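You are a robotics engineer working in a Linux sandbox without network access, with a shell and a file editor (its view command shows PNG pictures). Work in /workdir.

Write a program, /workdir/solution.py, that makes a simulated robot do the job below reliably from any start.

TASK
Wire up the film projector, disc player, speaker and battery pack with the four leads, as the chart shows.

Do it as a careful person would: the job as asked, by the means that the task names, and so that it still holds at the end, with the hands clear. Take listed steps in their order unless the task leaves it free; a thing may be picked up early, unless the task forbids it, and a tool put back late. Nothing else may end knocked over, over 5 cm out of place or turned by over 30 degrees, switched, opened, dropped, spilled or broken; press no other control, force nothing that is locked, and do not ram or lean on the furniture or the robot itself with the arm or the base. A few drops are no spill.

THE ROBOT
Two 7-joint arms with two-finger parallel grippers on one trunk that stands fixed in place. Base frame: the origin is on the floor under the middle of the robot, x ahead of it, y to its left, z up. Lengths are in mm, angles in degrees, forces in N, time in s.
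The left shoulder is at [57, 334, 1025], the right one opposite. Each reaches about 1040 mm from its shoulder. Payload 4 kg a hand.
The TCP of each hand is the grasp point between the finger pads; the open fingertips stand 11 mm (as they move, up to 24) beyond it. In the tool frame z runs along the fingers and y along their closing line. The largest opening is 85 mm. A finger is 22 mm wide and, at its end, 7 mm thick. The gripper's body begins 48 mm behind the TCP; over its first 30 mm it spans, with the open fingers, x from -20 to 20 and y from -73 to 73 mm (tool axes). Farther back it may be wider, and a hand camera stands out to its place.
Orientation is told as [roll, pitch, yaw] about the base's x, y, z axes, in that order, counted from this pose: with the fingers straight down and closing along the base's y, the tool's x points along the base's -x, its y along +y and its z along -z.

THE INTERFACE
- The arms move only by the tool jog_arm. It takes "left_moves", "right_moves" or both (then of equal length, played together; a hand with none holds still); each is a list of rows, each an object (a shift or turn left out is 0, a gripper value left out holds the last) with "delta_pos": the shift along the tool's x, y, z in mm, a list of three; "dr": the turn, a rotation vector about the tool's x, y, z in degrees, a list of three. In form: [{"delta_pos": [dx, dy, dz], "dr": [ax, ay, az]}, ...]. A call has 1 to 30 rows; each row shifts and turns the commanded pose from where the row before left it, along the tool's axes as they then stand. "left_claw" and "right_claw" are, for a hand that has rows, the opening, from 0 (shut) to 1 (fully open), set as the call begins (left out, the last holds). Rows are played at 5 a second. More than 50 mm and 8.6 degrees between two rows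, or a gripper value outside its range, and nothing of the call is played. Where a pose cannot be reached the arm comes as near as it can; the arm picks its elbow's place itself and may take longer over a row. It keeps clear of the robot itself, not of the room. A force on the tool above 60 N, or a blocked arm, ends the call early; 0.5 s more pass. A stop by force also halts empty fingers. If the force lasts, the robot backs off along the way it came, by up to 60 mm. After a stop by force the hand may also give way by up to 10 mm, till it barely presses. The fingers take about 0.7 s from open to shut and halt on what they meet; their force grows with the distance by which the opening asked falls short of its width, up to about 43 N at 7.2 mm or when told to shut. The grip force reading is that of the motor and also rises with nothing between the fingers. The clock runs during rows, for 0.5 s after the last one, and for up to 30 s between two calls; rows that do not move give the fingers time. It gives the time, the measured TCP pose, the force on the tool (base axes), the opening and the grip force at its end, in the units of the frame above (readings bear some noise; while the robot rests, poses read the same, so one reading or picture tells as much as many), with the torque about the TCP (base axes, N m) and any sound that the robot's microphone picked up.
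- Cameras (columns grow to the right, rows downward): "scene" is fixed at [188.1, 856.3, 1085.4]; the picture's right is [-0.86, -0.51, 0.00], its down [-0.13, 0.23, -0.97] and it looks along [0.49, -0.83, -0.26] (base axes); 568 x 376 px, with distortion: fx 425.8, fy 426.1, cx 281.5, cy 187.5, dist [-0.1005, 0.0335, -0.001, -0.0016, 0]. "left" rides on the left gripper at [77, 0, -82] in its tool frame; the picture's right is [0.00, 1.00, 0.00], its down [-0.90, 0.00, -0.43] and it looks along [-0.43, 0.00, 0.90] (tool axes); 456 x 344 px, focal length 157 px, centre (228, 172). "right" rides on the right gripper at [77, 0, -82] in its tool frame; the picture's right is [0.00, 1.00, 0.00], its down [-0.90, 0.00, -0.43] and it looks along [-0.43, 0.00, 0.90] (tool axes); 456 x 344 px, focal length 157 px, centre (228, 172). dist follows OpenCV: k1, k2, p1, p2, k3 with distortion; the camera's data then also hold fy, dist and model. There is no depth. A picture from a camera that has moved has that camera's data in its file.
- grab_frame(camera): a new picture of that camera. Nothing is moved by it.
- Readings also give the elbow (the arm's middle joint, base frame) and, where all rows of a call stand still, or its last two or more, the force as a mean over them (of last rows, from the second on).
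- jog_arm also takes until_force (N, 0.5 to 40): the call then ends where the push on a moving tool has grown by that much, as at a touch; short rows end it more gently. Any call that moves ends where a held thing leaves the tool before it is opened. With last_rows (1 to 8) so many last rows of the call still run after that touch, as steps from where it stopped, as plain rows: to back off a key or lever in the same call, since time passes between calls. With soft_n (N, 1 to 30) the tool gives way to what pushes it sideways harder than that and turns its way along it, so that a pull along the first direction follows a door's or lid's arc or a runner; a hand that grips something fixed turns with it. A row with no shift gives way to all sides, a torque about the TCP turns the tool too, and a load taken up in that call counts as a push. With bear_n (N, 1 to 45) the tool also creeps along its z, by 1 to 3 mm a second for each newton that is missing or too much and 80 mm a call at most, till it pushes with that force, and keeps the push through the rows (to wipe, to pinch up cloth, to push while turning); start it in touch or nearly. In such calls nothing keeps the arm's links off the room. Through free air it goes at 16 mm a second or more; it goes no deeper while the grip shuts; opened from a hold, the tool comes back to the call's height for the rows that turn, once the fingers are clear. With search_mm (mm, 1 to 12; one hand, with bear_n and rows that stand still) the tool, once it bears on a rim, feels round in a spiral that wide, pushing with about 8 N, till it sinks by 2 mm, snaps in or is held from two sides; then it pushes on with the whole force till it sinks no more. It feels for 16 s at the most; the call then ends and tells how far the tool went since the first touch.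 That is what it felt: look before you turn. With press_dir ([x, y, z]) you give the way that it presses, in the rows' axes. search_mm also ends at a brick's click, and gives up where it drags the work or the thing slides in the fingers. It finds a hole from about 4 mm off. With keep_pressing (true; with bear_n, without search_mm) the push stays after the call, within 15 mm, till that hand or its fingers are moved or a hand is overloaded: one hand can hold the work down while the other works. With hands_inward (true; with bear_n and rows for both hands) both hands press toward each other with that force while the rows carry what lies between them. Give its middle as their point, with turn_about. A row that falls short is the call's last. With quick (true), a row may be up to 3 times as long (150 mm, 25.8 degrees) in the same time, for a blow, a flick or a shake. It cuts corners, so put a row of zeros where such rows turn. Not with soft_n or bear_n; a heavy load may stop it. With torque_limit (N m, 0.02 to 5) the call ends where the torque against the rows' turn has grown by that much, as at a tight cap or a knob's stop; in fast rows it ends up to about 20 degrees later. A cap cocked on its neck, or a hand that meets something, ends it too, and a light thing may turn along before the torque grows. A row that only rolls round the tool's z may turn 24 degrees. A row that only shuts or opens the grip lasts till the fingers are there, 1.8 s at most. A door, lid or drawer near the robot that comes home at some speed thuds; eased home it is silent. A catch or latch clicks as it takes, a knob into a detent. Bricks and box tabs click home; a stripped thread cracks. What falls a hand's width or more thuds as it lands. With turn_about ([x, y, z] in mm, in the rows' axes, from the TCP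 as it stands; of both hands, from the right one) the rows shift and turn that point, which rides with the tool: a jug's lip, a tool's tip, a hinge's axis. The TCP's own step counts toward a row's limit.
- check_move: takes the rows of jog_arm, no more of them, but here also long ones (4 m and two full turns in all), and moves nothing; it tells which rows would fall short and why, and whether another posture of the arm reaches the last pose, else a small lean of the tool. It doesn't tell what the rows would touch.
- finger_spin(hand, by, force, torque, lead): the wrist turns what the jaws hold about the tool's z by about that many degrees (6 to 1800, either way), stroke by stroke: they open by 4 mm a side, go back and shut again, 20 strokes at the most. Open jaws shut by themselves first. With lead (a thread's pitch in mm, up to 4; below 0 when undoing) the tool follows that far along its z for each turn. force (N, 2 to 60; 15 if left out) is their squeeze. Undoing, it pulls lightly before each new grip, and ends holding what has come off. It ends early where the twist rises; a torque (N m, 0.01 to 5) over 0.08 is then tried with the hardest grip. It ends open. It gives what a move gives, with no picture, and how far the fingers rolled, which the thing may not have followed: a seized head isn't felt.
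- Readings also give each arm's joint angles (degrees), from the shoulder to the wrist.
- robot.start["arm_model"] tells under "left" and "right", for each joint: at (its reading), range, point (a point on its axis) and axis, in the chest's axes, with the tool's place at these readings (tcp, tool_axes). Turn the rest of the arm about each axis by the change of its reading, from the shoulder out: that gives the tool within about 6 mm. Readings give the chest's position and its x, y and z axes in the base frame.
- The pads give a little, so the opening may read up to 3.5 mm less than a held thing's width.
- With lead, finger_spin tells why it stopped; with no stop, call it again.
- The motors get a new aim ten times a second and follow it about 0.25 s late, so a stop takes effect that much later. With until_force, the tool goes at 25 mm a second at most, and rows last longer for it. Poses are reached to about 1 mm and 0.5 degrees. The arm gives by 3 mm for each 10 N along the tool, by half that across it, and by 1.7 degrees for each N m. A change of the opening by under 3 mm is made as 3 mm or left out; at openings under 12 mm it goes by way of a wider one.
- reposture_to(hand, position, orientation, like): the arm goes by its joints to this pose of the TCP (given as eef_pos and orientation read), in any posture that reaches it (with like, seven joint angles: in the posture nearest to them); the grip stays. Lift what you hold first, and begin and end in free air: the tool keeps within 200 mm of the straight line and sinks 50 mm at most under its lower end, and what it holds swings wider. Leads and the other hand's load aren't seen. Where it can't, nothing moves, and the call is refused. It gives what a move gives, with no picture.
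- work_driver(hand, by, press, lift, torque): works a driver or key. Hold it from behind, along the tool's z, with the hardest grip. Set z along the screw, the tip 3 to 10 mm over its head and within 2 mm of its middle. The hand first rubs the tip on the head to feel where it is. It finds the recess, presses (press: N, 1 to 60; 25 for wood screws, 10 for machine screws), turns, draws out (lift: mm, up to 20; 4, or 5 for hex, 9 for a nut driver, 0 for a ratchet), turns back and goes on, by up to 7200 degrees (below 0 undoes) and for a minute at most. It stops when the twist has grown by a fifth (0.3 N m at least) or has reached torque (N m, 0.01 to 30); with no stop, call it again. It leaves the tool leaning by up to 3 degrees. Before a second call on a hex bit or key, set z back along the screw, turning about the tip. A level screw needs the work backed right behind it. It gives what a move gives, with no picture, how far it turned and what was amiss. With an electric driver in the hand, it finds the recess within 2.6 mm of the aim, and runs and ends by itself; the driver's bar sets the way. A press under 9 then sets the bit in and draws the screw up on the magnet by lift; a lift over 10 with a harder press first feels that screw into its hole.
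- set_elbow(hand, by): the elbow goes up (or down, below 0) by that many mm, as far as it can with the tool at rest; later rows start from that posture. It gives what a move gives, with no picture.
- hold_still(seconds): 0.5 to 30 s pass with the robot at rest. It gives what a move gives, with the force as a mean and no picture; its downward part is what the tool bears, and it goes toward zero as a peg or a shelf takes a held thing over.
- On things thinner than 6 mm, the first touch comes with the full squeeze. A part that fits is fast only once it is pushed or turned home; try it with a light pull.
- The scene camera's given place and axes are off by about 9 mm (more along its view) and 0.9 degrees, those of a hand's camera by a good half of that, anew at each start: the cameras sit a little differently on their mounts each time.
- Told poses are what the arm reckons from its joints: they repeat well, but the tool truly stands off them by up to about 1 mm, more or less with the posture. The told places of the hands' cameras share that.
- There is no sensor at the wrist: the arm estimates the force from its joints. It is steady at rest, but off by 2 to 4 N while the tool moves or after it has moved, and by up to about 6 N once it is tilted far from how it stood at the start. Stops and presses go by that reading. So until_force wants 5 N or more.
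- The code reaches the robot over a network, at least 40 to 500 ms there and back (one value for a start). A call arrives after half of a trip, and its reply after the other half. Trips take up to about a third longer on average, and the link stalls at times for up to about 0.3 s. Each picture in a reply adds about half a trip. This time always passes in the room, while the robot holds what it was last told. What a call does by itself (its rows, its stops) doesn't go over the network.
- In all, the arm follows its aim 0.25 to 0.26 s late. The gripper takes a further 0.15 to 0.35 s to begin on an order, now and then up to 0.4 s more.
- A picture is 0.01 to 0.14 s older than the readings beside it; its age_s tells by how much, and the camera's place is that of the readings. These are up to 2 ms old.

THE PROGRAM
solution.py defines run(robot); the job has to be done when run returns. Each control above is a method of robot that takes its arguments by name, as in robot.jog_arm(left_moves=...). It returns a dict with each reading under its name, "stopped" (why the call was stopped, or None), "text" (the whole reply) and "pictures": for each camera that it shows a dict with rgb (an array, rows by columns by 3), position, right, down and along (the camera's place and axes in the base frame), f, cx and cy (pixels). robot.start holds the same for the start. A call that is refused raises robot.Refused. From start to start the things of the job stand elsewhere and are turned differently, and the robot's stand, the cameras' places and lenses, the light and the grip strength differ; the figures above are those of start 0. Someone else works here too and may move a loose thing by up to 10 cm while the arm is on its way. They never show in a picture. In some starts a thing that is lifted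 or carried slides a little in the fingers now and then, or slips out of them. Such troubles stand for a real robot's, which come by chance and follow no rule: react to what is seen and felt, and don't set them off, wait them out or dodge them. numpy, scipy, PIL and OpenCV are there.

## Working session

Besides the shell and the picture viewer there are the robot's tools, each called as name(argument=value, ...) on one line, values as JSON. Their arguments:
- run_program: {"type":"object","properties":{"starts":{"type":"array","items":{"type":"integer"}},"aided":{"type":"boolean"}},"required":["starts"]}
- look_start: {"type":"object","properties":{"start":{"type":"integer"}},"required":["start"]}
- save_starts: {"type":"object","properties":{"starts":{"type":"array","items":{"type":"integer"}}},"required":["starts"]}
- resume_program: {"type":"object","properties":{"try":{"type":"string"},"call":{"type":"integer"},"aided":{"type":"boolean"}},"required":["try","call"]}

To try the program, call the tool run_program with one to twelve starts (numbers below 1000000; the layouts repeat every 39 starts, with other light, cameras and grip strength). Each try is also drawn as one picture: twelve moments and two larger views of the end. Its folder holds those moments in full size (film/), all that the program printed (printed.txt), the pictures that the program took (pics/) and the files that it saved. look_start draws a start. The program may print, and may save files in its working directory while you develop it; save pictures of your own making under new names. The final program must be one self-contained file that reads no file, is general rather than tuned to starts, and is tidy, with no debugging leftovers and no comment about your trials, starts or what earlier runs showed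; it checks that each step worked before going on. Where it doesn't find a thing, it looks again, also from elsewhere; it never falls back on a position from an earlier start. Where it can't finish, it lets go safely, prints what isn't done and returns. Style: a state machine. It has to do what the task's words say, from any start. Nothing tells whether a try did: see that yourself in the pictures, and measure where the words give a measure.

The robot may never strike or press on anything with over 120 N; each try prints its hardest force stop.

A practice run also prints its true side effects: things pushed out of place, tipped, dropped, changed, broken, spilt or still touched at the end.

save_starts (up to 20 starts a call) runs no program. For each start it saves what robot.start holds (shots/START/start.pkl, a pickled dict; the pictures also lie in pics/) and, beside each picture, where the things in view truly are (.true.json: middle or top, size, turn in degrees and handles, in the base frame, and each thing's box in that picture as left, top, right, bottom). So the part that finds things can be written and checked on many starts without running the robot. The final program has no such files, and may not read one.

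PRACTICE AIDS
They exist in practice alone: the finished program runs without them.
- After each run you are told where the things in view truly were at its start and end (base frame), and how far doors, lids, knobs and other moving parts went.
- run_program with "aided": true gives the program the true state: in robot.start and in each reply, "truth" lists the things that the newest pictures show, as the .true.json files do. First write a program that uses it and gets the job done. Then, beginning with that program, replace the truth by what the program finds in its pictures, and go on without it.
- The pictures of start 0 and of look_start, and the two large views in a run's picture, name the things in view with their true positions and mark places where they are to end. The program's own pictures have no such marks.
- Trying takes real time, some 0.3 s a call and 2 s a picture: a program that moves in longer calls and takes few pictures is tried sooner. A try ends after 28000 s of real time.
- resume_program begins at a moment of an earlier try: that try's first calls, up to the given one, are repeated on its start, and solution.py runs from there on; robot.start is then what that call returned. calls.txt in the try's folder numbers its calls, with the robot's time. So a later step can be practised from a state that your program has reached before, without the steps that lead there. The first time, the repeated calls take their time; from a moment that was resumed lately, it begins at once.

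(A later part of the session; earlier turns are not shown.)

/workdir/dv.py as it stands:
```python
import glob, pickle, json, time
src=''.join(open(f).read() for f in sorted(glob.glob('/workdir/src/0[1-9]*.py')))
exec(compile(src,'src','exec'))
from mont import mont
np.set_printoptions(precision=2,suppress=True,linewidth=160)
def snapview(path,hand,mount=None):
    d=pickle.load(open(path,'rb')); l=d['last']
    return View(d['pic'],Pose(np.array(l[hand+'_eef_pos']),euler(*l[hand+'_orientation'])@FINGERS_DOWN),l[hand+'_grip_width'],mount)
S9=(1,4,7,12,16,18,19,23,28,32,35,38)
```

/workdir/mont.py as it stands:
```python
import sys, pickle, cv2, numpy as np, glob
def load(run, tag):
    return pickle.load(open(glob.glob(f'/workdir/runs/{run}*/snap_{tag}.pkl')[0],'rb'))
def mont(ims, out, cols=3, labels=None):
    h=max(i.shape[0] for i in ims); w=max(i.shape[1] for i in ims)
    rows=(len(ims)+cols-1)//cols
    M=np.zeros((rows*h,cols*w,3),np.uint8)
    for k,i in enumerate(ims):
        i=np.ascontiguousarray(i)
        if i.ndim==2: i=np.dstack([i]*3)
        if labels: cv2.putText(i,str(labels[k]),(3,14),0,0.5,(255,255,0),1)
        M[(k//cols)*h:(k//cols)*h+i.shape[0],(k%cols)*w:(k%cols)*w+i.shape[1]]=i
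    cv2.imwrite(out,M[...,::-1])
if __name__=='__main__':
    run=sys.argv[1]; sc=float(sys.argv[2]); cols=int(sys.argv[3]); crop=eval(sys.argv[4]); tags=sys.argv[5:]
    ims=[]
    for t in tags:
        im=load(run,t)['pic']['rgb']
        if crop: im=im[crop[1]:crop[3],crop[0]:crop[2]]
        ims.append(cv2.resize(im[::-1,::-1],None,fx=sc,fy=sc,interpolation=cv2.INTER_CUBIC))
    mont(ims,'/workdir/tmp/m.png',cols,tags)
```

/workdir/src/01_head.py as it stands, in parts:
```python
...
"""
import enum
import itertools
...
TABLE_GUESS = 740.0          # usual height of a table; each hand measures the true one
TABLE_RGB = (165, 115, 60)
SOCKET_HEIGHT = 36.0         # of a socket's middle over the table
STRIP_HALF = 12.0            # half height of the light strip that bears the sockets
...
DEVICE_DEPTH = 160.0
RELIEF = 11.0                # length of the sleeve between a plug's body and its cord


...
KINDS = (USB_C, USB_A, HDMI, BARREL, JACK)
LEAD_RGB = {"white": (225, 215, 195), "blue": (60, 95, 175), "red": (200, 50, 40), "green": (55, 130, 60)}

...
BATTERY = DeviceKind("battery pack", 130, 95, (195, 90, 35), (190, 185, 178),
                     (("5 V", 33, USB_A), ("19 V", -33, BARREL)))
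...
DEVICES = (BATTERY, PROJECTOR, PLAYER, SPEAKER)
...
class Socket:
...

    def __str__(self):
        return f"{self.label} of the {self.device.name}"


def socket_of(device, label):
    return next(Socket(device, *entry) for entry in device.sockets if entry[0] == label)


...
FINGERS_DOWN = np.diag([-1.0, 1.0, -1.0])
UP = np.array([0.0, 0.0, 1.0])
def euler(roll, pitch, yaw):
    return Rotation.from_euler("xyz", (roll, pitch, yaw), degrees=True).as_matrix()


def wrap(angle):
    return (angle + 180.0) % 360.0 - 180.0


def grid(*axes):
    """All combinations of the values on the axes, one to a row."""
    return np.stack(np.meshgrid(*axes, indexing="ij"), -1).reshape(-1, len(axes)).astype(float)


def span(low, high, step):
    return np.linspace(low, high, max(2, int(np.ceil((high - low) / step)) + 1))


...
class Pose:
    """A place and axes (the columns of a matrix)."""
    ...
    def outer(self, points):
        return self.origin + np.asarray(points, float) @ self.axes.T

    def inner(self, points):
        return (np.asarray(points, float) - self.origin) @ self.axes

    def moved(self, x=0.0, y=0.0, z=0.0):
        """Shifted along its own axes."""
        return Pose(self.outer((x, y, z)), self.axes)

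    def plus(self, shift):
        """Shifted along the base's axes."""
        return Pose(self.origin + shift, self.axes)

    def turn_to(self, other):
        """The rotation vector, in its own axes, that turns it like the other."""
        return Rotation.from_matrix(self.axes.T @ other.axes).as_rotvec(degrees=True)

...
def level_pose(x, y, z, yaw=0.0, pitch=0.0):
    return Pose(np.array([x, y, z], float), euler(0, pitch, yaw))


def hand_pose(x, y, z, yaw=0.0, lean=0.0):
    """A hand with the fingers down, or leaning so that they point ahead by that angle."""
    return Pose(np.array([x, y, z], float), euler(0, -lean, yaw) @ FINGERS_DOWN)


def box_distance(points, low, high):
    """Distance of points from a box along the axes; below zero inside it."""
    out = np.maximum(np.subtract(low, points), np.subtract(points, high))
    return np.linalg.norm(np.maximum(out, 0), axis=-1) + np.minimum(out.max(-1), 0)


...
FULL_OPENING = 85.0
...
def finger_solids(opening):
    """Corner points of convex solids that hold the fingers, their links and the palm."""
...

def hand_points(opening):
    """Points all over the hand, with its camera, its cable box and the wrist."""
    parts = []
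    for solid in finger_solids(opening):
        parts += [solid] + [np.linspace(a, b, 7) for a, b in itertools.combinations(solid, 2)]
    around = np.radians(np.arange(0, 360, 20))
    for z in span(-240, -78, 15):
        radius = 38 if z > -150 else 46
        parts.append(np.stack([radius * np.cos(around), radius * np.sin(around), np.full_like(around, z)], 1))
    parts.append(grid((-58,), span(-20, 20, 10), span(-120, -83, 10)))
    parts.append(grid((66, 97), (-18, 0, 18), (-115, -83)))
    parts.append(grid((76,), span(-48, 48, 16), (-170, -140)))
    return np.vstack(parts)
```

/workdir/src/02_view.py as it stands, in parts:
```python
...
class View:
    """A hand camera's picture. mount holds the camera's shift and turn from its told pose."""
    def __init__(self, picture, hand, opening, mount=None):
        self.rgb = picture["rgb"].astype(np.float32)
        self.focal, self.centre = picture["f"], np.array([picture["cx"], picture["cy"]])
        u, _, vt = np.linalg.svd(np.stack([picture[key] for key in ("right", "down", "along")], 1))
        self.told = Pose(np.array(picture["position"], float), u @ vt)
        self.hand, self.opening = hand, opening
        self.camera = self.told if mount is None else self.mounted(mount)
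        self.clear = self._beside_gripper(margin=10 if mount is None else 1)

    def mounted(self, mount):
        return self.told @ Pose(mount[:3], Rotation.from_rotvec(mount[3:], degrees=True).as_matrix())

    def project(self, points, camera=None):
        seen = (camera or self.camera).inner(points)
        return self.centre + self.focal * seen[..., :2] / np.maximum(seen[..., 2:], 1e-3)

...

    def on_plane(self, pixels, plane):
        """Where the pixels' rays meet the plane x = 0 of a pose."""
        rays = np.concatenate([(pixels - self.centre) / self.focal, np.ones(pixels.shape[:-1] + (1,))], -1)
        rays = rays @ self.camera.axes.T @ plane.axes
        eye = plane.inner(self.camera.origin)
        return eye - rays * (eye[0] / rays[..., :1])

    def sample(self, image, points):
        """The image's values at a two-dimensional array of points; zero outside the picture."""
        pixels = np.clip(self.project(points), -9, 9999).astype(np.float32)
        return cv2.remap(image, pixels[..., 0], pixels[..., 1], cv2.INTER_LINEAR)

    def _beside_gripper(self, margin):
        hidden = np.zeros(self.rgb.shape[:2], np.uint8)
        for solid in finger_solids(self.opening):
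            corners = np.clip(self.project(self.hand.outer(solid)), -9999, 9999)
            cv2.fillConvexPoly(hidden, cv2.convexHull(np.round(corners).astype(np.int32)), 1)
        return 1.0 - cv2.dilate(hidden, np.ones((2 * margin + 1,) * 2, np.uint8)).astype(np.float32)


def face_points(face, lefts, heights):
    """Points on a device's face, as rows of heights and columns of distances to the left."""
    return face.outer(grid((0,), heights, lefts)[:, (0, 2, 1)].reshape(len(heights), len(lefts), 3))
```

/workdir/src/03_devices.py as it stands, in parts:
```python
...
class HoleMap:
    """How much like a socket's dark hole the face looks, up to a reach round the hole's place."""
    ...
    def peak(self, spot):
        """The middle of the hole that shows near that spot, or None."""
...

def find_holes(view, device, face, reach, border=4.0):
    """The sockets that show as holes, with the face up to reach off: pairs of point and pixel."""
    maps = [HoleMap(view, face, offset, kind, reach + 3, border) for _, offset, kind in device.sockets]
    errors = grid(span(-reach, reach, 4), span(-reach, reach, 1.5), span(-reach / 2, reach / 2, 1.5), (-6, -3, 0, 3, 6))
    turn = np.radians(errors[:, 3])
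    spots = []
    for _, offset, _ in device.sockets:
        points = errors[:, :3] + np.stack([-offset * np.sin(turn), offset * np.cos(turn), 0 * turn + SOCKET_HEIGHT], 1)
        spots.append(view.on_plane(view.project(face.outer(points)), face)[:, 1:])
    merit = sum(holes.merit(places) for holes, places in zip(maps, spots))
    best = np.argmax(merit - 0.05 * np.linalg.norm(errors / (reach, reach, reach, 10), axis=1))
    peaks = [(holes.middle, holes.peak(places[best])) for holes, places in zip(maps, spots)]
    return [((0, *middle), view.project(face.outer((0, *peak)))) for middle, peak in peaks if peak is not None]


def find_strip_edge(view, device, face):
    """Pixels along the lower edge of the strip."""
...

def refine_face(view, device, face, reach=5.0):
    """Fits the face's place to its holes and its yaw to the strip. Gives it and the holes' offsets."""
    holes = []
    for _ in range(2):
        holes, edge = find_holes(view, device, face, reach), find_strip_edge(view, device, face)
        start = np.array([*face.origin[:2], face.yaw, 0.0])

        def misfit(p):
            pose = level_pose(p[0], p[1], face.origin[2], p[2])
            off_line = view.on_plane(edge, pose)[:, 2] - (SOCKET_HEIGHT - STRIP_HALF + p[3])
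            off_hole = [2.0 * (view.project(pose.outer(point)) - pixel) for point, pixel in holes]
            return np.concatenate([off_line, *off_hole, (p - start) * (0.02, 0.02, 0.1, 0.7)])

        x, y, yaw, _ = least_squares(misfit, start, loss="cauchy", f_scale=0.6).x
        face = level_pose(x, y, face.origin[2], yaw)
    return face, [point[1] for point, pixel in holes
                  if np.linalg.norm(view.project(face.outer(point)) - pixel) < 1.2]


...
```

```bash
cd /workdir; python - <<'E'
s=open('src/01_head.py').read()
s=s.replace('LEAD_RGB = {"white": (225, 215, 195), "blue": (60, 95, 175), "red": (200, 50, 40), "green": (55, 130, 60)}',
 'LEAD_RGB = {"white": (250, 230, 185), "blue": (50, 77, 120), "red": (178, 50, 34), "green": (60, 120, 54)}')
s=s.replace('''RELIEF = 11.0                # length of the sleeve between a plug's body and its cord
''','''SLEEVE = 11.0                # length of the sleeve between a plug's body and its cord
CORD = 4.6                   # thickness of a cord
''')
s=s.replace('''    def on_plane(self''','''    def on_plane(self''')
open('src/01_head.py','w').write(s)
s=open('src/02_view.py').read()
s=s.replace('''        hidden = np.zeros(self.rgb.shape[:2], np.uint8)
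        for solid in finger_solids(self.opening):
            corners = np.clip(self.project(self.hand.outer(solid)), -9999, 9999)
            cv2.fillConvexPoly(hidden, cv2.convexHull(np.round(corners).astype(np.int32)), 1)
        return 1.0 - cv2.dilate(hidden, np.ones((2 * margin + 1,) * 2, np.uint8)).astype(np.float32)
''','''XX''')
a=s.index('    def _beside_gripper'); b=s.index('def face_points')
s=s[:a]+'''    def covered(self, solids, margin):
        """The pixels that these convex solids cover, widened by a margin."""
        mask = np.zeros(self.rgb.shape[:2], np.uint8)
        for corners in solids:
            pixels = np.round(16 * np.clip(self.project(corners), -9999, 9999)).astype(np.int32)
            cv2.fillConvexPoly(mask, cv2.convexHull(pixels), 1, shift=4)
        return cv2.dilate(mask, np.ones((2 * margin + 1,) * 2, np.uint8)).astype(np.float32)


'''+s[b:]
s=s.replace("        self.clear = self._beside_gripper(margin=10 if mount is None else 1)\n",
"        fingers = [hand.outer(solid) for solid in finger_solids(opening)]\n        self.clear = 1.0 - self.covered(fingers, margin=10 if mount is None else 0)\n")
open('src/02_view.py','w').write(s)
E
cat > src/04_plugs.py <<'E'
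# ---------------------------------------------------------------------------------------------
# Finding the plugs
# ---------------------------------------------------------------------------------------------


@dataclass(frozen=True)
class Plug:
    kind: PlugKind
    pose: Pose
    score: float = 1.0

    @property
    def middle(self):
        return self.pose.outer((-self.kind.length / 2, 0, 0))

    def solids(self):
        """Corner points of its body and of its sleeve."""
        return [self.pose.outer(points) for points in plug_solids(self.kind)]

    def pin_solid(self):
        across, up = np.array(self.kind.hole) / 2
        return self.pose.outer(grid((0, self.kind.pin), (-across, across), (-up, up)))

    def cord_solid(self):
        """The space in which its cord may run on."""
        end = -self.kind.length - SLEEVE
        return self.pose.outer(np.vstack([grid((end,), (-4, 4), (0,)), grid((end - 20,), (-16, 16), (-5, 5))]))


@functools.cache
def plug_solids(kind):
    def ring(x, across, up, rounding):
        angles = np.radians(np.arange(11.25, 360, 22.5))
        y, z = np.cos(angles), np.sin(angles)
        return np.stack([np.full_like(y, x), np.sign(y) * (across - rounding) + rounding * y,
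                         np.sign(z) * (up - rounding) + rounding * z], 1)

    across, up = kind.width / 2, kind.height / 2
    rounding = up if kind.is_round else 2.0
    body = [ring(x, across, up, rounding) for x in (-1, 1 - kind.length)]
    body += [ring(x, across - 1, up - 1, rounding - 1) for x in (0, -kind.length)]
    sleeve = [ring(-kind.length, 3.7, 3.7, 3.7), ring(-kind.length - SLEEVE, 2.8, 2.8, 2.8)]
    return np.vstack(body), np.vstack(sleeve)


class LeadView:
    """A view told apart by colour: shares[colour] is the share of each pixel that this lead covers."""

    def __init__(self, view, table, hidden, spot):
        self.view, self.table = view, table
        self.open = view.clear * (1.0 - view.covered(hidden, margin=1))
        around = grid(spot[0] + span(-150, 0, 5), view.camera.origin[1] + span(-150, 150, 5), (table,))[None]
        wood = view.sample(view.rgb, around)[view.sample(self.open, around) > 0.99]
        wood = np.median(wood if len(wood) > 50 else view.rgb[:120].reshape(-1, 3), axis=0)
        self.shares = self._unmix(cv2.GaussianBlur(view.rgb, (0, 0), 0.6) * (TABLE_RGB / wood))

    @staticmethod
    def _unmix(rgb):
        """Explains each pixel as a mix of the table's colour and of one lead's, in any light."""
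        shares, errors = {}, {}
        for colour, lead in LEAD_RGB.items():
            basis = np.array([TABLE_RGB, lead], float)
            parts = rgb @ np.linalg.pinv(basis)
            parts[..., 0] = np.maximum(parts[..., 0], -0.25 * parts[..., 1])
            errors[colour] = np.linalg.norm(rgb - parts @ basis, axis=-1)
            shares[colour] = np.clip(parts[..., 1] / np.maximum(parts.sum(-1), 0.25), 0, 1)
            if colour == "white":
                shares[colour] *= np.clip(parts.sum(-1) / 0.4, 0, 1)
        bright = ("blue", "red", "green")
        for colour in bright:
            rival = np.min([errors[other] for other in bright if other != colour], axis=0)
            shares[colour] = shares[colour] * (errors[colour] <= rival + 2.0)
        reach = np.ones((5, 5), np.uint8)
        near = {colour: cv2.dilate((shares[colour] > 0.72).astype(np.uint8), reach) for colour in bright}
        shares["white"] *= 1 - np.max(list(near.values()), axis=0)
        shares["blue"] *= near["blue"]
        return {colour: share.astype(np.float32) for colour, share in shares.items()}

    def others(self, colour):
        return np.max([share for other, share in self.shares.items() if other != colour], axis=0)

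    def cord_ends(self, kind, xs, ys):
        """Likely poses of such plugs on the table, the best first, within these evenly spaced ranges."""
        step = xs[1] - xs[0]
        points = grid(xs, ys, (self.table + kind.height / 2,)).reshape(len(xs), len(ys), 3)
        top = self.view.sample(self.shares[kind.colour] * self.open, points)
        axis = step * np.arange(-int(44 / step), int(44 / step) + 1)
        cells = grid(axis, axis, (0,)).reshape(len(axis), len(axis), 3)
        half, end, yaws, scores = kind.width / 2, kind.length / 2, np.arange(0, 360, 15), []
        for yaw in yaws:
            x, y, _ = np.moveaxis(cells @ euler(0, 0, yaw), -1, 0)
            zones = ((abs(x) < end - 2) & (abs(y) < half - 1),
                     (abs(x + end + 12) < 8) & (abs(y) < 2.5),
                     (abs(x - end - 18) < 7) & (abs(y) < half + 2),
                     (abs(x) < end + 8) & (abs(abs(y) - half - 9) < 3))
            body, cord, ahead, beside = (cv2.filter2D(top, -1, (zone / zone.sum()).astype(np.float32),
                                                      borderType=cv2.BORDER_CONSTANT) for zone in zones)
            scores.append(body * (0.6 + 0.4 * cord) - 0.9 * ahead - 0.7 * beside)
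        best, yaws = np.max(scores, axis=0), yaws[np.argmax(scores, axis=0)]
        poses = []
        while len(poses) < 5 and best.max() > 0.4:
            cell = np.unravel_index(best.argmax(), best.shape)
            poses.append(level_pose(*points[cell], yaws[cell]).moved(end))
            best[np.linalg.norm(points - points[cell], axis=-1) < 14] = 0
        return poses


class Outline:
    """Compares the outline of a plug, near a given pose, with a view."""

    def __init__(self, leads, plug, width=5):
        self.view, self.kind = leads.view, plug.kind
        doubtful = [plug.cord_solid()] + ([plug.pin_solid()] if plug.kind.colour == "white" else [])
        inside = self.view.covered(plug.solids(), 0)
        used = self.view.covered(plug.solids(), width) * leads.open
        self.seen = (inside * used).sum() / max(inside.sum(), 1)
        used *= (1 - self.view.covered(doubtful, 1) * (1 - inside)) * (leads.others(plug.kind.colour) < 0.4)
        self.pixels = np.argwhere(used > 0)[:, ::-1].astype(float)
        self.shares = leads.shares[plug.kind.colour][used > 0]
        core = leads.shares[plug.kind.colour][inside * used > 0]
        self.shares = np.minimum(1.0, self.shares / max(0.7, np.median(core) if len(core) else 1.0))

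    def drawn(self, pose):
        depth = np.inf
        for points in plug_solids(self.kind):
            corners = self.view.project(pose.outer(points))
            corners = corners[cv2.convexHull(corners.astype(np.float32), returnPoints=False).ravel()]
            edges = np.roll(corners, -1, axis=0) - corners
            normals = edges[:, ::-1] * (1, -1) / (np.linalg.norm(edges, axis=1, keepdims=True) + 1e-9)
            depth = np.minimum(depth, (self.pixels @ normals.T - (corners * normals).sum(1)).max(1))
        return 0.5 - 0.5 * np.tanh(depth / 1.1)

    def misfit(self, pose):
        return self.drawn(pose) - self.shares

    def overlap(self, pose):
        """From 0 to 1: how well the outline and the pixels of the lead's colour agree."""
        drawn = self.drawn(pose)
        return np.minimum(drawn, self.shares).sum() / (np.maximum(drawn, self.shares).sum() + 5.0)


def fit_plug(views, plug, doubt):
    """Fits a plug to views. doubt: how far its x, y, z, pitch and yaw may be off; 0 holds one fast."""
    doubt, start = np.array(doubt, float), plug
    free = np.flatnonzero(doubt)
    pivot = Pose(plug.middle, plug.pose.axes)

    def pose_for(values):
        change = np.zeros(5)
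        change[free] = values
        return (pivot @ Pose(change[:3], euler(0, *change[3:]))).moved(start.kind.length / 2)

    values = np.zeros(len(free))
    for width in (6, 4):
        outlines = [Outline(leads, plug, width) for leads in views]
        if min(len(outline.pixels) for outline in outlines) < 30:
            return replace(plug, score=0.0)
        values = least_squares(lambda v: np.concatenate([o.misfit(pose_for(v)) for o in outlines] + [0.5 * v / doubt[free]]),
                               values, loss="soft_l1", f_scale=0.4, xtol=1e-3, ftol=1e-4, max_nfev=25).x
        plug = replace(plug, pose=pose_for(values))
    return replace(plug, score=min(o.overlap(plug.pose) * min(1.0, 2 * o.seen) for o in outlines))


def distinct(plugs):
    """The plugs, the best first, without those that lie where a better one of their colour does."""
    kept = []
    for plug in sorted(plugs, key=lambda p: -p.score):
        if all(np.linalg.norm(plug.middle - other.middle) > 11 or plug.kind.colour != other.kind.colour for other in kept):
            kept.append(plug)
    return kept


def find_plugs(leads, kinds, xs, ys):
    """The plugs of these kinds that lie on the table within the ranges."""
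    fits = [fit_plug([leads], Plug(kind, pose), (10, 10, 0, 0, 30))
            for kind in kinds for pose in leads.cord_ends(kind, xs, ys)]
    return distinct([plug for plug in fits if plug.score > 0.5])


E
sed -i 's/^import enum$/import enum\nimport functools/' src/01_head.py
cat >> dv.py <<'E'
def tface(d,T):
    t=T[d.name]; yaw=t['yaw']+90
    return level_pose(*t['centre'][:2],740,yaw).moved(-t['size'][1]/2)
def dsolids(T,m=8):
    return [tface(d,T).outer(grid((-m,160),(-d.width/2-m,d.width/2+m),(0,d.height+m))) for d in DEVICES if d.name in T]
def tplugs(T):
    out=[]
    for k,t in T.items():
        if isinstance(k,tuple):
            kind=[q for q in KINDS if q.width==t['size'][0] and k[0].startswith(q.colour)][0]
            out.append(Plug(kind,level_pose(*t['centre'],t['yaw']+90).moved(t['size'][2]/2-kind.pin)))
    return out
def draw(v,plugs,sc=2,im=None):
    im=cv2.resize(np.clip(v.rgb if im is None else im,0,255).astype(np.uint8),None,fx=sc,fy=sc,interpolation=cv2.INTER_CUBIC)
    for p in plugs:
        for s in p.solids():
            cv2.polylines(im,[cv2.convexHull(np.round(((v.project(s)+.5)*sc-.5)*16).astype(np.int32))],True,(255,0,255),1,cv2.LINE_AA,4)
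    return np.ascontiguousarray(im[::-1,::-1])
def shareim(L):
    return sum(L.shares[c][...,None]*np.array(rgb) for c,rgb in dict(white=(255,255,255),blue=(40,80,255),red=(255,0,0),green=(0,255,0)).items())*(0.35+0.65*L.open[...,None])
E
cat > t4.py <<'E'
from dv import *
ims=[];lab=[]
for s in S9:
    T=pickle.load(open(f'runs/009_start{s}/truth.pkl','rb')); TP=tplugs(T)
    for tag,h in (('overL','left'),('overR','right')):
        t0=time.time()
        v=snapview(f'runs/009_start{s}/snap_{tag}.pkl',h)
        fx=tface(BATTERY,T).origin[0]; y=v.camera.origin[1]
        L=LeadView(v,740,dsolids(T),(fx-20,y))
        P=find_plugs(L,KINDS,np.arange(400,fx+40,2.),np.arange(y-320,y+320,2.))
        out=[]
        for p in P:
            t=min(TP,key=lambda t:np.linalg.norm(t.middle-p.middle)+100*(t.kind.colour!=p.kind.colour))
            d=np.linalg.norm(t.middle-p.middle)
            out.append('%s %.2f %s'%(p.kind.name,p.score,'FALSE' if d>25 else '%.0f,%.0f%s'%(d,wrap(p.pose.yaw-t.pose.yaw),'' if t.kind is p.kind else 'KIND')))
        miss=[(t.kind.name,int(t.middle[1]-y)) for t in TP if abs(t.middle[1]-y)<260 and not any(np.linalg.norm(t.middle-p.middle)<25 and p.kind.colour==t.kind.colour for p in P)]
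        print(s,tag,' | '.join(out),'MISS' if miss else '',miss or '','%.1f'%(time.time()-t0))
        if s in (4,19,23): ims.append(draw(v,P,1,shareim(L))); lab.append(f'{s}{tag}')
mont(ims,'tmp/m.png',3,lab)
E
python t4.py
```

```text
1 overL HDMI 0.91 5,0 | USB-A 0.86 6,1 | barrel 0.85 9,1 | USB-C 0.85 9,1 | barrel 0.57 FALSE   2.0
1 overR HDMI 0.91 6,0 | jack 0.88 3,-0 | jack 0.86 3,-0 | barrel 0.81 10,-0 | barrel 0.80 7,0   1.6
4 overL HDMI 0.90 6,-1 | USB-C 0.81 11,-0 | USB-A 0.78 8,-179   1.8
4 overR HDMI 0.90 15,-0 | barrel 0.83 15,0 | jack 0.82 12,1 | jack 0.81 13,0 | barrel 0.78 13,1 | jack 0.70 23,179   1.8
7 overL HDMI 0.91 3,-2 | HDMI 0.91 3,-1 | USB-A 0.87 3,-0 | USB-C 0.82 4,-0   1.9
7 overR HDMI 0.91 1,1 | jack 0.87 2,-1 | jack 0.87 4,-0 | barrel 0.84 1,-0 | barrel 0.82 3,-0   1.9
12 overL HDMI 0.91 8,-0 | USB-A 0.87 8,-0 | USB-C 0.86 7,0   1.9
12 overR HDMI 0.86 7,-1 | jack 0.83 7,1 | barrel 0.82 6,-1 | barrel 0.81 4,-0 | jack 0.80 1,1   1.8
16 overL HDMI 0.90 4,-1 | HDMI 0.88 4,0 | USB-C 0.85 5,-2 | USB-A 0.84 5,-1 | barrel 0.81 4,1 | barrel 0.50 FALSE   2.0
16 overR HDMI 0.91 6,2 | jack 0.88 7,1 | jack 0.83 5,1 | barrel 0.82 7,1 | barrel 0.82 6,0   1.8
18 overL HDMI 0.91 14,-2 | HDMI 0.88 8,-0 | USB-C 0.87 4,1 | USB-A 0.86 7,0   1.9
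18 overR HDMI 0.90 10,1 | jack 0.86 9,1 | barrel 0.84 5,-0 | barrel 0.81 8,0 | jack 0.81 5,-0   1.8
19 overL HDMI 0.90 5,-1 | USB-A 0.86 1,180 | USB-C 0.84 4,1   1.7
19 overR HDMI 0.92 3,2 | jack 0.90 9,0 | jack 0.87 5,0 | barrel 0.85 5,1 | barrel 0.85 2,0   1.7
23 overL HDMI 0.91 6,-1 | HDMI 0.90 9,-2 | USB-A 0.89 4,-0 | USB-C 0.89 6,0   1.8
23 overR HDMI 0.88 7,-1 | jack 0.83 1,-1 | jack 0.80 8,1 | barrel 0.75 6,1 | barrel 0.75 6,-1 | jack 0.68 6,179 | barrel 0.62 10,179   1.8
28 overL HDMI 0.91 7,-1 | USB-A 0.87 7,0 | USB-C 0.86 8,0   1.8
28 overR HDMI 0.91 8,1 | jack 0.85 2,1 | jack 0.85 2,-1 | barrel 0.80 9,0 | barrel 0.77 4,-1   1.8
32 overL HDMI 0.89 3,-0 | USB-A 0.87 6,-1 | USB-C 0.86 8,-0   1.7
32 overR HDMI 0.85 4,0 | jack 0.84 18,-0 | jack 0.83 24,-1 | barrel 0.79 11,0 | barrel 0.79 9,-0 | jack 0.69 24,179   1.9
35 overL HDMI 0.90 3,-0 | HDMI 0.88 10,-4 | USB-C 0.88 3,0 | USB-A 0.88 4,-1   1.8
35 overR HDMI 0.90 7,-0 | barrel 0.81 8,-2 | jack 0.81 12,-1 | barrel 0.80 10,-0 | jack 0.79 9,-2   1.7
38 overL HDMI 0.89 4,-0 | USB-A 0.88 4,-1 | USB-C 0.85 4,-1   1.7
38 overR HDMI 0.88 6,1 | jack 0.85 9,0 | jack 0.84 7,1 | barrel 0.75 2,-0 | barrel 0.75 1,-2 | barrel 0.62 13,178   1.7
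```

View /workdir/tmp/m.png

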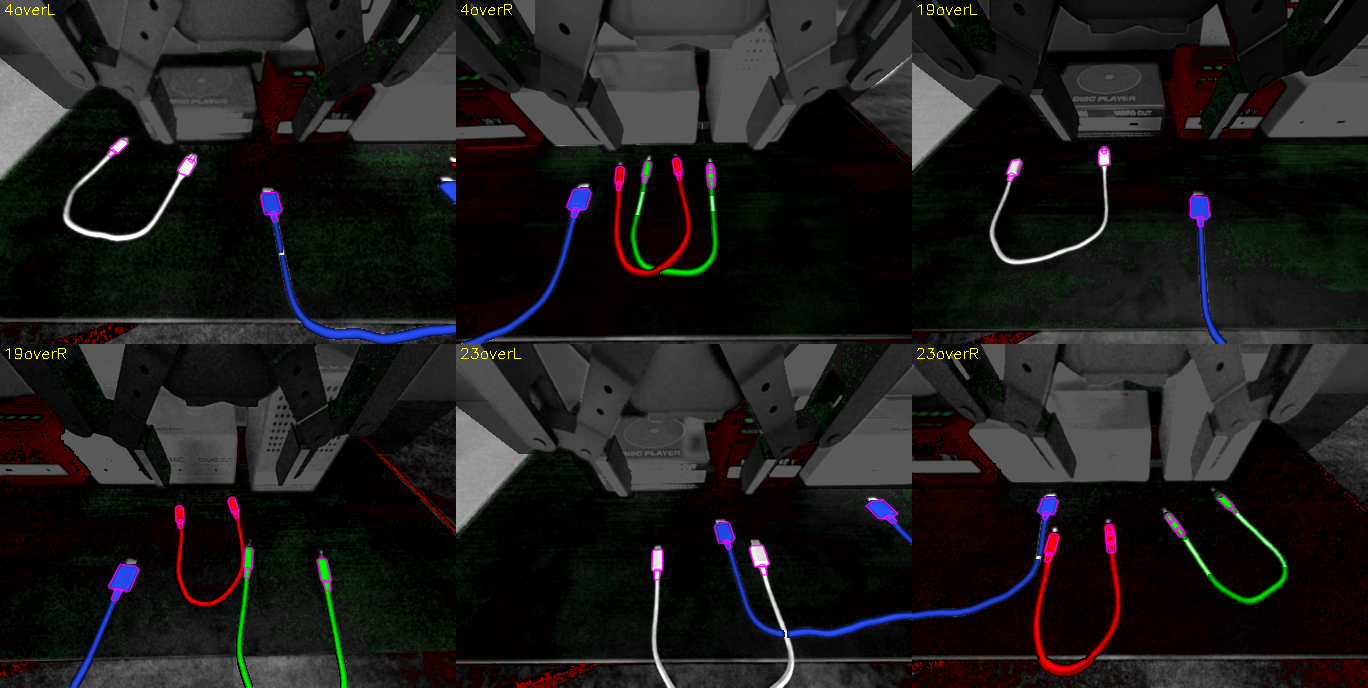

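```bash
cd /workdir; python - <<'E'
s=open('src/04_plugs.py').read()
a=s.index('        bright = ("blue"'); b=s.index('    def others')
s=s[:a]+'''        rivals = {"white": ("red", "green"), "blue": ("red", "green"),
                  "red": ("white", "blue", "green"), "green": ("white", "blue", "red")}
        for colour, others in rivals.items():
            shares[colour] *= errors[colour] <= np.min([errors[other] for other in others], axis=0) + 2.0
        # White is a mix of blue and the table's colour, too: only the core of a blue thing tells them apart.
        near = {colour: cv2.dilate((shares[colour] > 0.62).astype(np.uint8), np.ones((5, 5), np.uint8))
                for colour in ("blue", "red", "green")}
        shares["white"] *= 1 - np.max(list(near.values()), axis=0)
        shares["blue"] *= near["blue"]
        return {colour: share.astype(np.float32) for colour, share in shares.items()}

'''+s[b:]
s=s.replace('''    def cord_ends(self''','''    def cord_runs_on(self, plug):
        """From 0 to 1: how surely a cord leaves the plug's sleeve, or may do so out of sight."""
        angles = np.radians(np.arange(-45, 46, 3))
        fan = np.stack([-np.cos(angles), np.sin(angles), 0 * angles], 1) * np.array([6, 11, 16, 21])[:, None, None]
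        fan = plug.pose.moved(-plug.kind.length - SLEEVE).outer(fan)
        own = self.view.sample(self.shares[plug.kind.colour], fan) * self.view.sample(self.open, fan)
        unseen = np.maximum(self.view.sample(self.others(plug.kind.colour), fan), 1 - self.view.sample(self.open, fan))
        return np.maximum(np.minimum(1.0, own.max(1) / 0.6), 0.7 * unseen.max(1)).mean()

    def cord_ends(self''')
s=s.replace('''    return distinct([plug for plug in fits if plug.score > 0.5])''','''    fits = [replace(plug, score=plug.score * (0.6 + 0.4 * leads.cord_runs_on(plug))) for plug in fits]
    return distinct([plug for plug in fits if plug.score > 0.58])''')
s=s.replace('''        if all(np.linalg.norm(plug.middle - other.middle) > 11 or plug.kind.colour != other.kind.colour for other in kept):
            kept.append(plug)''','''        if not any(other.kind.colour == plug.kind.colour and other.holds(plug.middle) for other in kept):
            kept.append(plug)''')
s=s.replace('''    def solids(self):
        """Corner''','''    def holds(self, point):
        """Whether the point is on or next to it, seen from above."""
        x, y, _ = self.pose.inner(point)
        return -self.kind.length - SLEEVE - 6 < x < self.kind.pin and abs(y) < 9

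    def solids(self):
        """Corner''')
open('src/04_plugs.py','w').write(s)
E
python t4.py | cut -c1-170
```

```text
1 overL HDMI 0.91 5,-0 | USB-A 0.86 6,1 | barrel 0.85 9,1 | USB-C 0.85 9,1   2.1
1 overR HDMI 0.91 6,0 | jack 0.88 3,0 | jack 0.85 4,-0 | barrel 0.81 10,-0 | barrel 0.80 7,0   1.8
4 overL HDMI 0.90 6,-1 | USB-C 0.81 11,-0 | USB-A 0.78 8,-1   1.8
4 overR HDMI 0.90 15,-0 | barrel 0.83 15,0 | jack 0.82 12,1 | jack 0.81 13,0 | barrel 0.78 13,1   1.9
7 overL HDMI 0.91 3,-0 | USB-A 0.87 3,-0 | USB-C 0.82 4,-0 | HDMI 0.79 3,-3   1.9
7 overR HDMI 0.91 1,-0 | jack 0.87 2,-1 | jack 0.87 4,-0 | barrel 0.84 1,-0 | barrel 0.82 3,-0   1.9
12 overL HDMI 0.91 8,-0 | USB-A 0.87 8,-0 | USB-C 0.86 7,0   1.9
12 overR HDMI 0.86 6,-0 | jack 0.83 7,1 | barrel 0.82 6,-1 | barrel 0.81 4,-0 | jack 0.80 1,1   1.8
16 overL HDMI 0.90 4,-1 | HDMI 0.87 4,0 | USB-C 0.85 5,-2 | USB-A 0.84 5,-1 | barrel 0.81 4,1   2.1
16 overR HDMI 0.91 6,2 | jack 0.88 7,1 | jack 0.83 5,1 | barrel 0.82 7,1 | barrel 0.82 6,0   1.8
18 overL HDMI 0.90 14,-2 | HDMI 0.88 8,-0 | USB-C 0.87 4,1 | USB-A 0.87 7,-0   2.0
18 overR HDMI 0.90 10,1 | jack 0.87 9,1 | barrel 0.84 5,-0 | barrel 0.81 8,0 | jack 0.81 5,-0   1.8
19 overL HDMI 0.90 5,-1 | USB-A 0.86 1,-0 | USB-C 0.84 4,1   1.8
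19 overR HDMI 0.92 3,2 | jack 0.90 9,0 | jack 0.86 5,0 | barrel 0.85 5,1 | barrel 0.85 2,0   1.8
23 overL HDMI 0.90 6,-1 | USB-A 0.89 4,-0 | USB-C 0.89 6,0 | HDMI 0.89 9,-2   2.0
23 overR HDMI 0.87 7,-0 | jack 0.81 1,-1 | jack 0.79 8,1 | barrel 0.75 6,1 | barrel 0.75 6,-1   2.0
28 overL HDMI 0.90 7,-1 | USB-A 0.87 7,0 | USB-C 0.86 8,0   1.9
28 overR HDMI 0.90 8,1 | jack 0.86 2,1 | jack 0.85 2,-1 | barrel 0.80 9,0 | barrel 0.77 4,-1   1.9
32 overL HDMI 0.90 3,-1 | USB-A 0.87 6,-1 | USB-C 0.86 8,-0   1.9
32 overR HDMI 0.84 4,1 | jack 0.84 24,-1 | jack 0.84 18,-0 | barrel 0.79 11,0 | barrel 0.79 9,-0   2.1
35 overL HDMI 0.89 3,-0 | USB-C 0.88 3,0 | USB-A 0.88 4,-1 | HDMI 0.88 10,-4   1.9
35 overR HDMI 0.89 7,-1 | barrel 0.81 8,-2 | barrel 0.80 10,-0 | jack 0.79 12,-1 | jack 0.76 9,-1   1.8
38 overL HDMI 0.89 4,0 | USB-A 0.88 4,-1 | USB-C 0.85 4,-1   1.8
38 overR HDMI 0.88 6,1 | jack 0.85 9,0 | jack 0.84 7,1 | barrel 0.75 2,-0 | barrel 0.75 1,-2   1.8
```

```bash
cd /workdir; ls runs; cat runs/008*/printed.txt | cut -c1-200; grep -n "^\[" runs/005*/printed.txt | head -2; python -c "
import pickle,glob
d=pickle.load(open('shots/0/start.pkl','rb'))
print([(j['at'],j['range']) for j in d['arm_model']['left']['joints']] if 'joints' in d['arm_model']['left'] else d['arm_model']['left'])
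d=pickle.load(open(glob.glob('runs/006*')[0]+'/snap_bin.pkl','rb'))
print(d['last']['text']); print([k for k in d])
"
```

```text
003_start0
004_start0
005_start0
006_start0
007_start0
008_start0
009_start1
009_start12
009_start16
009_start18
009_start19
009_start23
009_start28
009_start32
009_start35
009_start38
009_start4
009_start7
010_start0
go [693.3, 49.7, 797.3] t 13.2 [693.6, 50.5, 797.5] [0.3, -19.9, -0.2] F [-2.2, 0.2, -2.0] w 12.0   
[ 2.5 -0.5 -0.4] t 14.4 [697.1, 50.0, 796.3] [0.2, -19.7, -0.1] F [-4.6, 1.1, -1.9] w 12.0   
     ([707.0, 50.0, 775.0], -90.0, 90) [-0.25, -0.4, -0.01]
[ 5.  -0.6 -0. ] t 15.9 [697.9, 50.1, 796.2] [0.1, -19.4, -0.1] F [-9.0, -0.2, -0.6] w 12.0   
     ([708.0, 50.0, 775.0], -90.0, 90) [-0.36, -0.44, -0.11]
[ 7.5 -0.9  0.7] t 17.4 [698.0, 50.1, 796.4] [0.0, -19.2, 0.0] F [-13.5, -1.2, 0.9] w 12.0   
     ([708.0, 50.0, 775.0], -90.0, 90) [-0.39, -0.37, -0.13]
[10.  -1.3  1.4] t 18.9 [699.9, 49.7, 796.8] [0.1, -19.2, 0.0] F [-12.5, 0.0, -0.2] w 12.0   
     ([710.0, 50.0, 776.0], -90.0, 90) [-0.42, -0.37, -0.1]
[12.5 -1.3  1.7] t 20.4 [700.7, 49.9, 797.1] [0.0, -18.9, -0.1] F [-15.8, -1.2, 1.2] w 12.0   
     ([710.0, 50.0, 776.0], -90.0, 90) [-0.53, -0.29, -0.22]
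[15.  -1.7  2.1] t 21.8 [701.0, 50.1, 797.1] [-0.1, -18.7, -0.1] F [-18.7, -2.3, 1.9] w 12.0   
     ([711.0, 50.0, 776.0], -90.0, 90) [-0.46, -0.21, -0.28]
[17.5 -2.3  2.5] t 23.3 [702.5, 50.5, 796.9] [0.0, -18.5, 0.1] F [-20.3, -1.7, 1.0] w 12.0   
     ([712.0, 51.0, 776.0], -90.0, 90) [-0.43, -0.17, -0.3]
[20.  -3.1  2.9] t 24.8 [706.6, 50.2, 796.8] [0.2, -18.7, 0.3] F [-17.2, -0.3, 0.5] w 12.0  snap 
     ([717.0, 50.0, 776.0], -90.0, 91) [-0.34, -0.17, -0.03]
2:['stopped', 'text', 'taken', 'pictures']
{'at': [-35.89, 25.81, -66.51, 83.86, 23.64, 85.58, 149.75], 'range': [[-175.0, 175.0], [-126.0, 126.0], [-175.0, 175.0], [2.0, 145.0], [-175.0, 175.0], [-117.0, 117.0], [-175.0, 175.0]], 'point': [[60.0, 330.0, -128.4], [56.9, 334.4, 0.0], [127.3, 393.2, 189.4], [198.8, 441.8, 381.3], [375.5, 331.9, 368.0], [466.7, 278.6, 359.9], [466.7, 278.4, 192.4]], 'axis': [[0.0, 0.0, -1.0], [-0.5862, 0.8102, 0.0], [0.3527, 0.2552, 0.9002], [0.4352, 0.8069, -0.3993], [0.8613, -0.5023, -0.0764], [0.5038, 0.8638, 0.0006], [0.0009, 0.0001, -1.0]], 'slides': [False, False, False, False, False, False, False], 'tcp': [466.8, 278.4, 50.4], 'tool_axes': [[-1.0, 0.0001, -0.0009], [0.0001, 1.0, 0.0001], [0.0009, 0.0001, -1.0]]}
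t: 176.7
left_eef_pos: [418.8, 479.9, 1000.6]
left_orientation: [0.0, -0.1, 0.0]
left_contact_force: [0.2, -2.0, 0.9]
left_torque: [0.35, 0.04, 0.12]
left_grip_width: 85.2
left_gripper_force: 0.0
left_joint angles: [-72.8, 37.8, -83.4, 97.8, 38.2, 79.8, 163.2]
left_elbow: [124.2, 574.8, 1360.7]
right_eef_pos: [707.4, -12.7, 799.7]
right_orientation: [-0.4, -18.9, 0.3]
right_contact_force: [-36.3, -5.0, 7.1]
right_torque: [-0.39, 0.52, -0.24]
right_grip_width: 20.8
right_gripper_force: 42.6
right_joint angles: [19.4, 61.5, -25.9, 59.6, 42.2, 51.6, 126.8]
right_elbow: [409.1, -213.0, 1227.8]
right joints allow a turn about the tool's z of: [350.0, -60.0]
chest position: [-0.9, -0.3, 1024.9]
chest axes: [[1.0, 0.0, 0.0009], [0.0, 1.0, 0.0001], [-0.0009, -0.0001, 1.0]]
['stopped', 'text', 'taken', 'truth', 'pic', 'last']
```

```bash
cd /workdir; python - <<'E'
s=open('src/03_devices.py').read()
s=s.replace('''def find_holes(view, device, face, reach, border=4.0):
    """The sockets that show as holes, with the face up to reach off: pairs of point and pixel."""
    maps = [HoleMap(view, face, offset, kind, reach + 3, border) for _, offset, kind in device.sockets]''','''def find_holes(view, sockets, face, reach, border=4.0):
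    """Those of a face's sockets that show as holes, with the face up to reach off: the pixel of each."""
    maps = [HoleMap(view, face, socket.offset, socket.kind, reach + 3, border) for socket in sockets]''')
s=s.replace('''    for _, offset, _ in device.sockets:
        points = errors[:, :3] + np.stack([-offset * np.sin(turn), offset * np.cos(turn), 0 * turn + SOCKET_HEIGHT], 1)
''','''    for socket in sockets:
        points = errors[:, :3] + socket.offset * np.stack([-np.sin(turn), np.cos(turn), 0 * turn], 1) + SOCKET_HEIGHT * UP
''')
s=s.replace('''    peaks = [(holes.middle, holes.peak(places[best])) for holes, places in zip(maps, spots)]
    return [((0, *middle), view.project(face.outer((0, *peak)))) for middle, peak in peaks if peak is not None]''','''    peaks = {socket: holes.peak(places[best]) for socket, holes, places in zip(sockets, maps, spots)}
    return {socket: view.project(face.outer((0, *peak))) for socket, peak in peaks.items() if peak is not None}''')
a=s.index('def refine_face'); 
s=s[:a]+'''def refine_face(view, device, sockets, face, reach, border=4.0):
    """Fits a face's place to its empty sockets and its yaw to its strip. Gives it and the sockets seen."""
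    holes = find_holes(view, sockets, face, reach, border) if sockets else {}
    for use_edge in (False, True, True):
        edge = find_strip_edge(view, device, face) if use_edge else np.zeros((0, 2))
        start = np.array([*face.origin[:2], face.yaw, 0.0])

        def misfit(p):
            pose = level_pose(p[0], p[1], face.origin[2], p[2])
            off_line = view.on_plane(edge, pose)[:, 2] - (SOCKET_HEIGHT - STRIP_HALF + p[3])
            off_hole = [2.0 * (view.project(pose.outer(socket.place)) - pixel) for socket, pixel in holes.items()]
            return np.concatenate([off_line, *off_hole, (p - start) * (0.01, 0.01, 0.1, 0.7)])

        x, y, yaw, _ = least_squares(misfit, start, loss="cauchy" if use_edge else "linear", f_scale=0.6).x
        face = level_pose(x, y, face.origin[2], yaw)
    return face, [socket for socket, pixel in holes.items()
                  if np.linalg.norm(view.project(face.outer(socket.place)) - pixel) < 1.5]


def calibrate(sightings, faces):
    """Solves for a camera's mount, the table's height and the faces from holes seen in several views.

    Each sighting is a view, a socket and its pixel. Also gives the likely error of the mount.
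    """
    devices = list({socket.device: None for _, socket, _ in sightings})
    start = np.concatenate([np.zeros(6), [TABLE_GUESS]] + [[*faces[d].origin[:2], faces[d].yaw] for d in devices])
    doubt = np.array([30.0] * 3 + [3.0] * 3 + [100.0] + [300.0, 300.0, 20.0] * len(devices))

    def poses(p):
        return {d: level_pose(p[7 + 3 * i], p[8 + 3 * i], p[6], p[9 + 3 * i]) for i, d in enumerate(devices)}

    def misfit(p):
        placed = poses(p)
        cameras = {view: view.mounted(p[:6]) for view in {sighting[0] for sighting in sightings}}
        errors = [view.project(placed[socket.device].outer(socket.place), cameras[view]) - pixel
                  for view, socket, pixel in sightings]
        return np.concatenate(errors + [(p - start) / doubt])

    fit = least_squares(misfit, start, loss="soft_l1", f_scale=0.3)
    scatter = max(0.15, 1.5 * np.median(abs(fit.fun[:2 * len(sightings)])))
    error = scatter * np.sqrt(np.diag(np.linalg.inv(fit.jac.T @ fit.jac))[:3].sum())
    return fit.x[:6], fit.x[6], poses(fit.x), error


'''
open('src/03_devices.py','w').write(s)
s=open('src/01_head.py').read()
s=s.replace('''    def __str__(self):
        return f"{self.label} of the {self.device.name}"


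def socket_of(device, label):
    return next(Socket(device, *entry) for entry in device.sockets if entry[0] == label)
''','''    @property
    def place(self):
        """Its middle, in the device's frame."""
        return 0.0, self.offset, SOCKET_HEIGHT

    def __str__(self):
        return f"{self.label} of the {self.device.name}"


SOCKETS = [Socket(device, *entry) for device in DEVICES for entry in device.sockets]


def socket_of(device, label):
    return next(socket for socket in SOCKETS if (socket.device, socket.label) == (device, label))
''')
s=s.replace('''def box_distance(''','''def hand_place(hand):
    """The x, y, z, yaw and lean of a hand."""
    upright = Pose(hand.origin, hand.axes @ FINGERS_DOWN)
    return np.array([*hand.origin, upright.yaw, -upright.pitch])


def box_distance(''')
s=s.replace('''def hand_points(opening):
    """Points all over the hand, with its camera, its cable box and the wrist."""''','''@functools.cache
def hand_points(opening):
    """Points all over the hand, with its camera, its cable box and the wrist."""''')
open('src/01_head.py','w').write(s)
E
cat > src/05_arm.py <<'E'
# ---------------------------------------------------------------------------------------------
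# Moving an arm
# ---------------------------------------------------------------------------------------------


class Arm:
    """One arm with its gripper and its camera."""
    ROWS_PER_CALL = 30
    TURN_PER_ROW = 7.0
    LEAST_YAW = -95.0        # of the left wrist, which turns far the other way; the right one mirrors it

    def __init__(self, robot, name):
        self.robot, self.name = robot, name
        self.side = 1 if name == "left" else -1
        self.reading = robot.start
        self.aim = self.pose             # the commanded pose, from which the next rows count
        self.mount = None                # the camera's true place on the hand, once it is known
        self.table = TABLE_GUESS         # the table's height as this arm reckons it
        self.sounds = ""

    @property
    def pose(self):
        return Pose(np.array(self.reading[f"{self.name}_eef_pos"], float),
                    euler(*self.reading[f"{self.name}_orientation"]) @ FINGERS_DOWN)

    @property
    def force(self):
        return np.array(self.reading[f"{self.name}_contact_force"], float)

    @property
    def opening(self):
        return self.reading[f"{self.name}_grip_width"]

    def look(self):
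        picture = self.robot.grab_frame(camera=self.name)["pictures"][self.name]
        return View(picture, self.pose, self.opening, self.mount)

    def line(self, start, goal, step, turn=TURN_PER_ROW):
        """Poses on the way from start to goal, turning the way that the wrist can."""
        first, last = hand_place(start), hand_place(goal)
        for place in (first, last):
            place[3] = self.side * ((self.side * place[3] - self.LEAST_YAW) % 360 + self.LEAST_YAW)
        way = last - first
        count = int(max(np.linalg.norm(way[:3]) / step, np.linalg.norm(way[3:]) / turn)) + 1
        return [hand_pose(*first + way * k / count) for k in range(1, count)] + [goal]

    def route(self, goals, step, turn=TURN_PER_ROW):
        return [pose for a, b in itertools.pairwise([self.aim, *goals]) for pose in self.line(a, b, step, turn)]

    def _rows(self, poses):
        return [{"delta_pos": a.inner(b.origin).tolist(), "dr": a.turn_to(b).tolist()}
                for a, b in itertools.pairwise([self.aim, *poses])]

    def can_reach(self, goals):
        rows = self._rows(self.route(goals, step=200, turn=45))
        return "fall short" not in self.robot.check_move(**{f"{self.name}_moves": rows})["text"]

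    def play(self, poses, opening=None, **options):
        """Goes through the poses, one to a row. Gives whether nothing stopped it."""
        if opening is not None:
            options[f"{self.name}_claw"] = float(np.clip(opening / FULL_OPENING, 0, 1))
        for first in range(0, len(poses), self.ROWS_PER_CALL):
            part = poses[first:first + self.ROWS_PER_CALL]
            self.reading = self.robot.jog_arm(**{f"{self.name}_moves": self._rows(part)}, **options)
            self.sounds += str(self.reading.get("heard", ""))
            self.aim = self.pose if self.reading["stopped"] else part[-1]
            if self.reading["stopped"]:
                return False
        return True

    def move(self, *goals, step=40.0, opening=None, **options):
        """Goes through the goals in straight lines. Gives whether it got to the last."""
        self.play(self.route(goals, step), opening, **options)
        there = np.linalg.norm(self.pose.origin - goals[-1].origin) < 6 and \
            np.linalg.norm(self.pose.turn_to(goals[-1])) < 4
        if not there:
            self.aim = self.pose
        return there

    def settle(self, goal):
        """Takes out what the arm stands off a goal that it was just sent to."""
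        for _ in range(2):
            error = goal.origin - self.pose.origin
            if 0.5 < abs(error).max() < 4:
                self.play([self.aim.plus(0.9 * error)])

    def set_opening(self, opening):
        self.play([self.aim] * 4, opening)


# ---------------------------------------------------------------------------------------------
# What is known of the table
# ---------------------------------------------------------------------------------------------


class Bench:
    """Where the devices stand and which sockets hold their plug."""

    def __init__(self):
        self.faces = {}
        self.filled = set()

    @property
    def front(self):
        """The x of the foremost face."""
        return min(face.origin[0] for face in self.faces.values())

    def face(self, device, arm):
        """A device's pose, at the height at which this arm finds the table."""
        face = self.faces[device]
        return face.plus((arm.table - face.origin[2]) * UP)

    def seat(self, socket, arm):
        """The pose of a plug that is home in the socket."""
        return self.face(socket.device, arm).moved(*socket.place)

    def empty(self, device):
        return [socket for socket in SOCKETS if socket.device is device and socket not in self.filled]

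    def boxes(self, with_plugs=True):
        """What stands on the table: each a pose and two corners."""
        boxes = []
        for device, face in self.faces.items():
            half = device.width / 2
            boxes.append((face, (0, -half, 0), (DEVICE_DEPTH, half, device.height)))
            boxes.append((face, (20, -half - 30, 0), (DEVICE_DEPTH, half + 30, 30)))       # its rails
        for socket in self.filled if with_plugs else ():
            half = np.array([socket.kind.width, socket.kind.height]) / 2
            boxes.append((self.faces[socket.device].moved(*socket.place),
                          (-socket.kind.length - SLEEVE - 5, *-half), (0, *half)))
        return boxes

    def room(self, hand, opening):
        """How far a hand in this pose is from all that stands on the table."""
        points = hand.outer(hand_points(int(np.ceil(opening))))
        return min([box_distance(pose.inner(points), low, high).min() for pose, low, high in self.boxes()] + [999.0])

    def leads_in(self, view, arm, with_plugs=True):
        """The leads in a view, as far as they show against the table."""
        hidden = [pose.outer(grid(*zip(np.subtract(low, 2), np.add(high, 2)))) for pose, low, high in self.boxes(with_plugs)]
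        return LeadView(view, arm.table, hidden, self.front)


E
python - <<'E'
s=open('/workdir/src/04_plugs.py').read()
s=s.replace("def __init__(self, view, table, hidden, spot):","def __init__(self, view, table, hidden, front):")
s=s.replace("spot[0] + span(-150, 0, 5)","front + span(-190, -10, 5)")
open('/workdir/src/04_plugs.py','w').write(s)
s=open('/workdir/t4.py').read()
s=s.replace("(fx-20,y))","fx)")
open('/workdir/t4.py','w').write(s)
E
```

```text
(no output)
```

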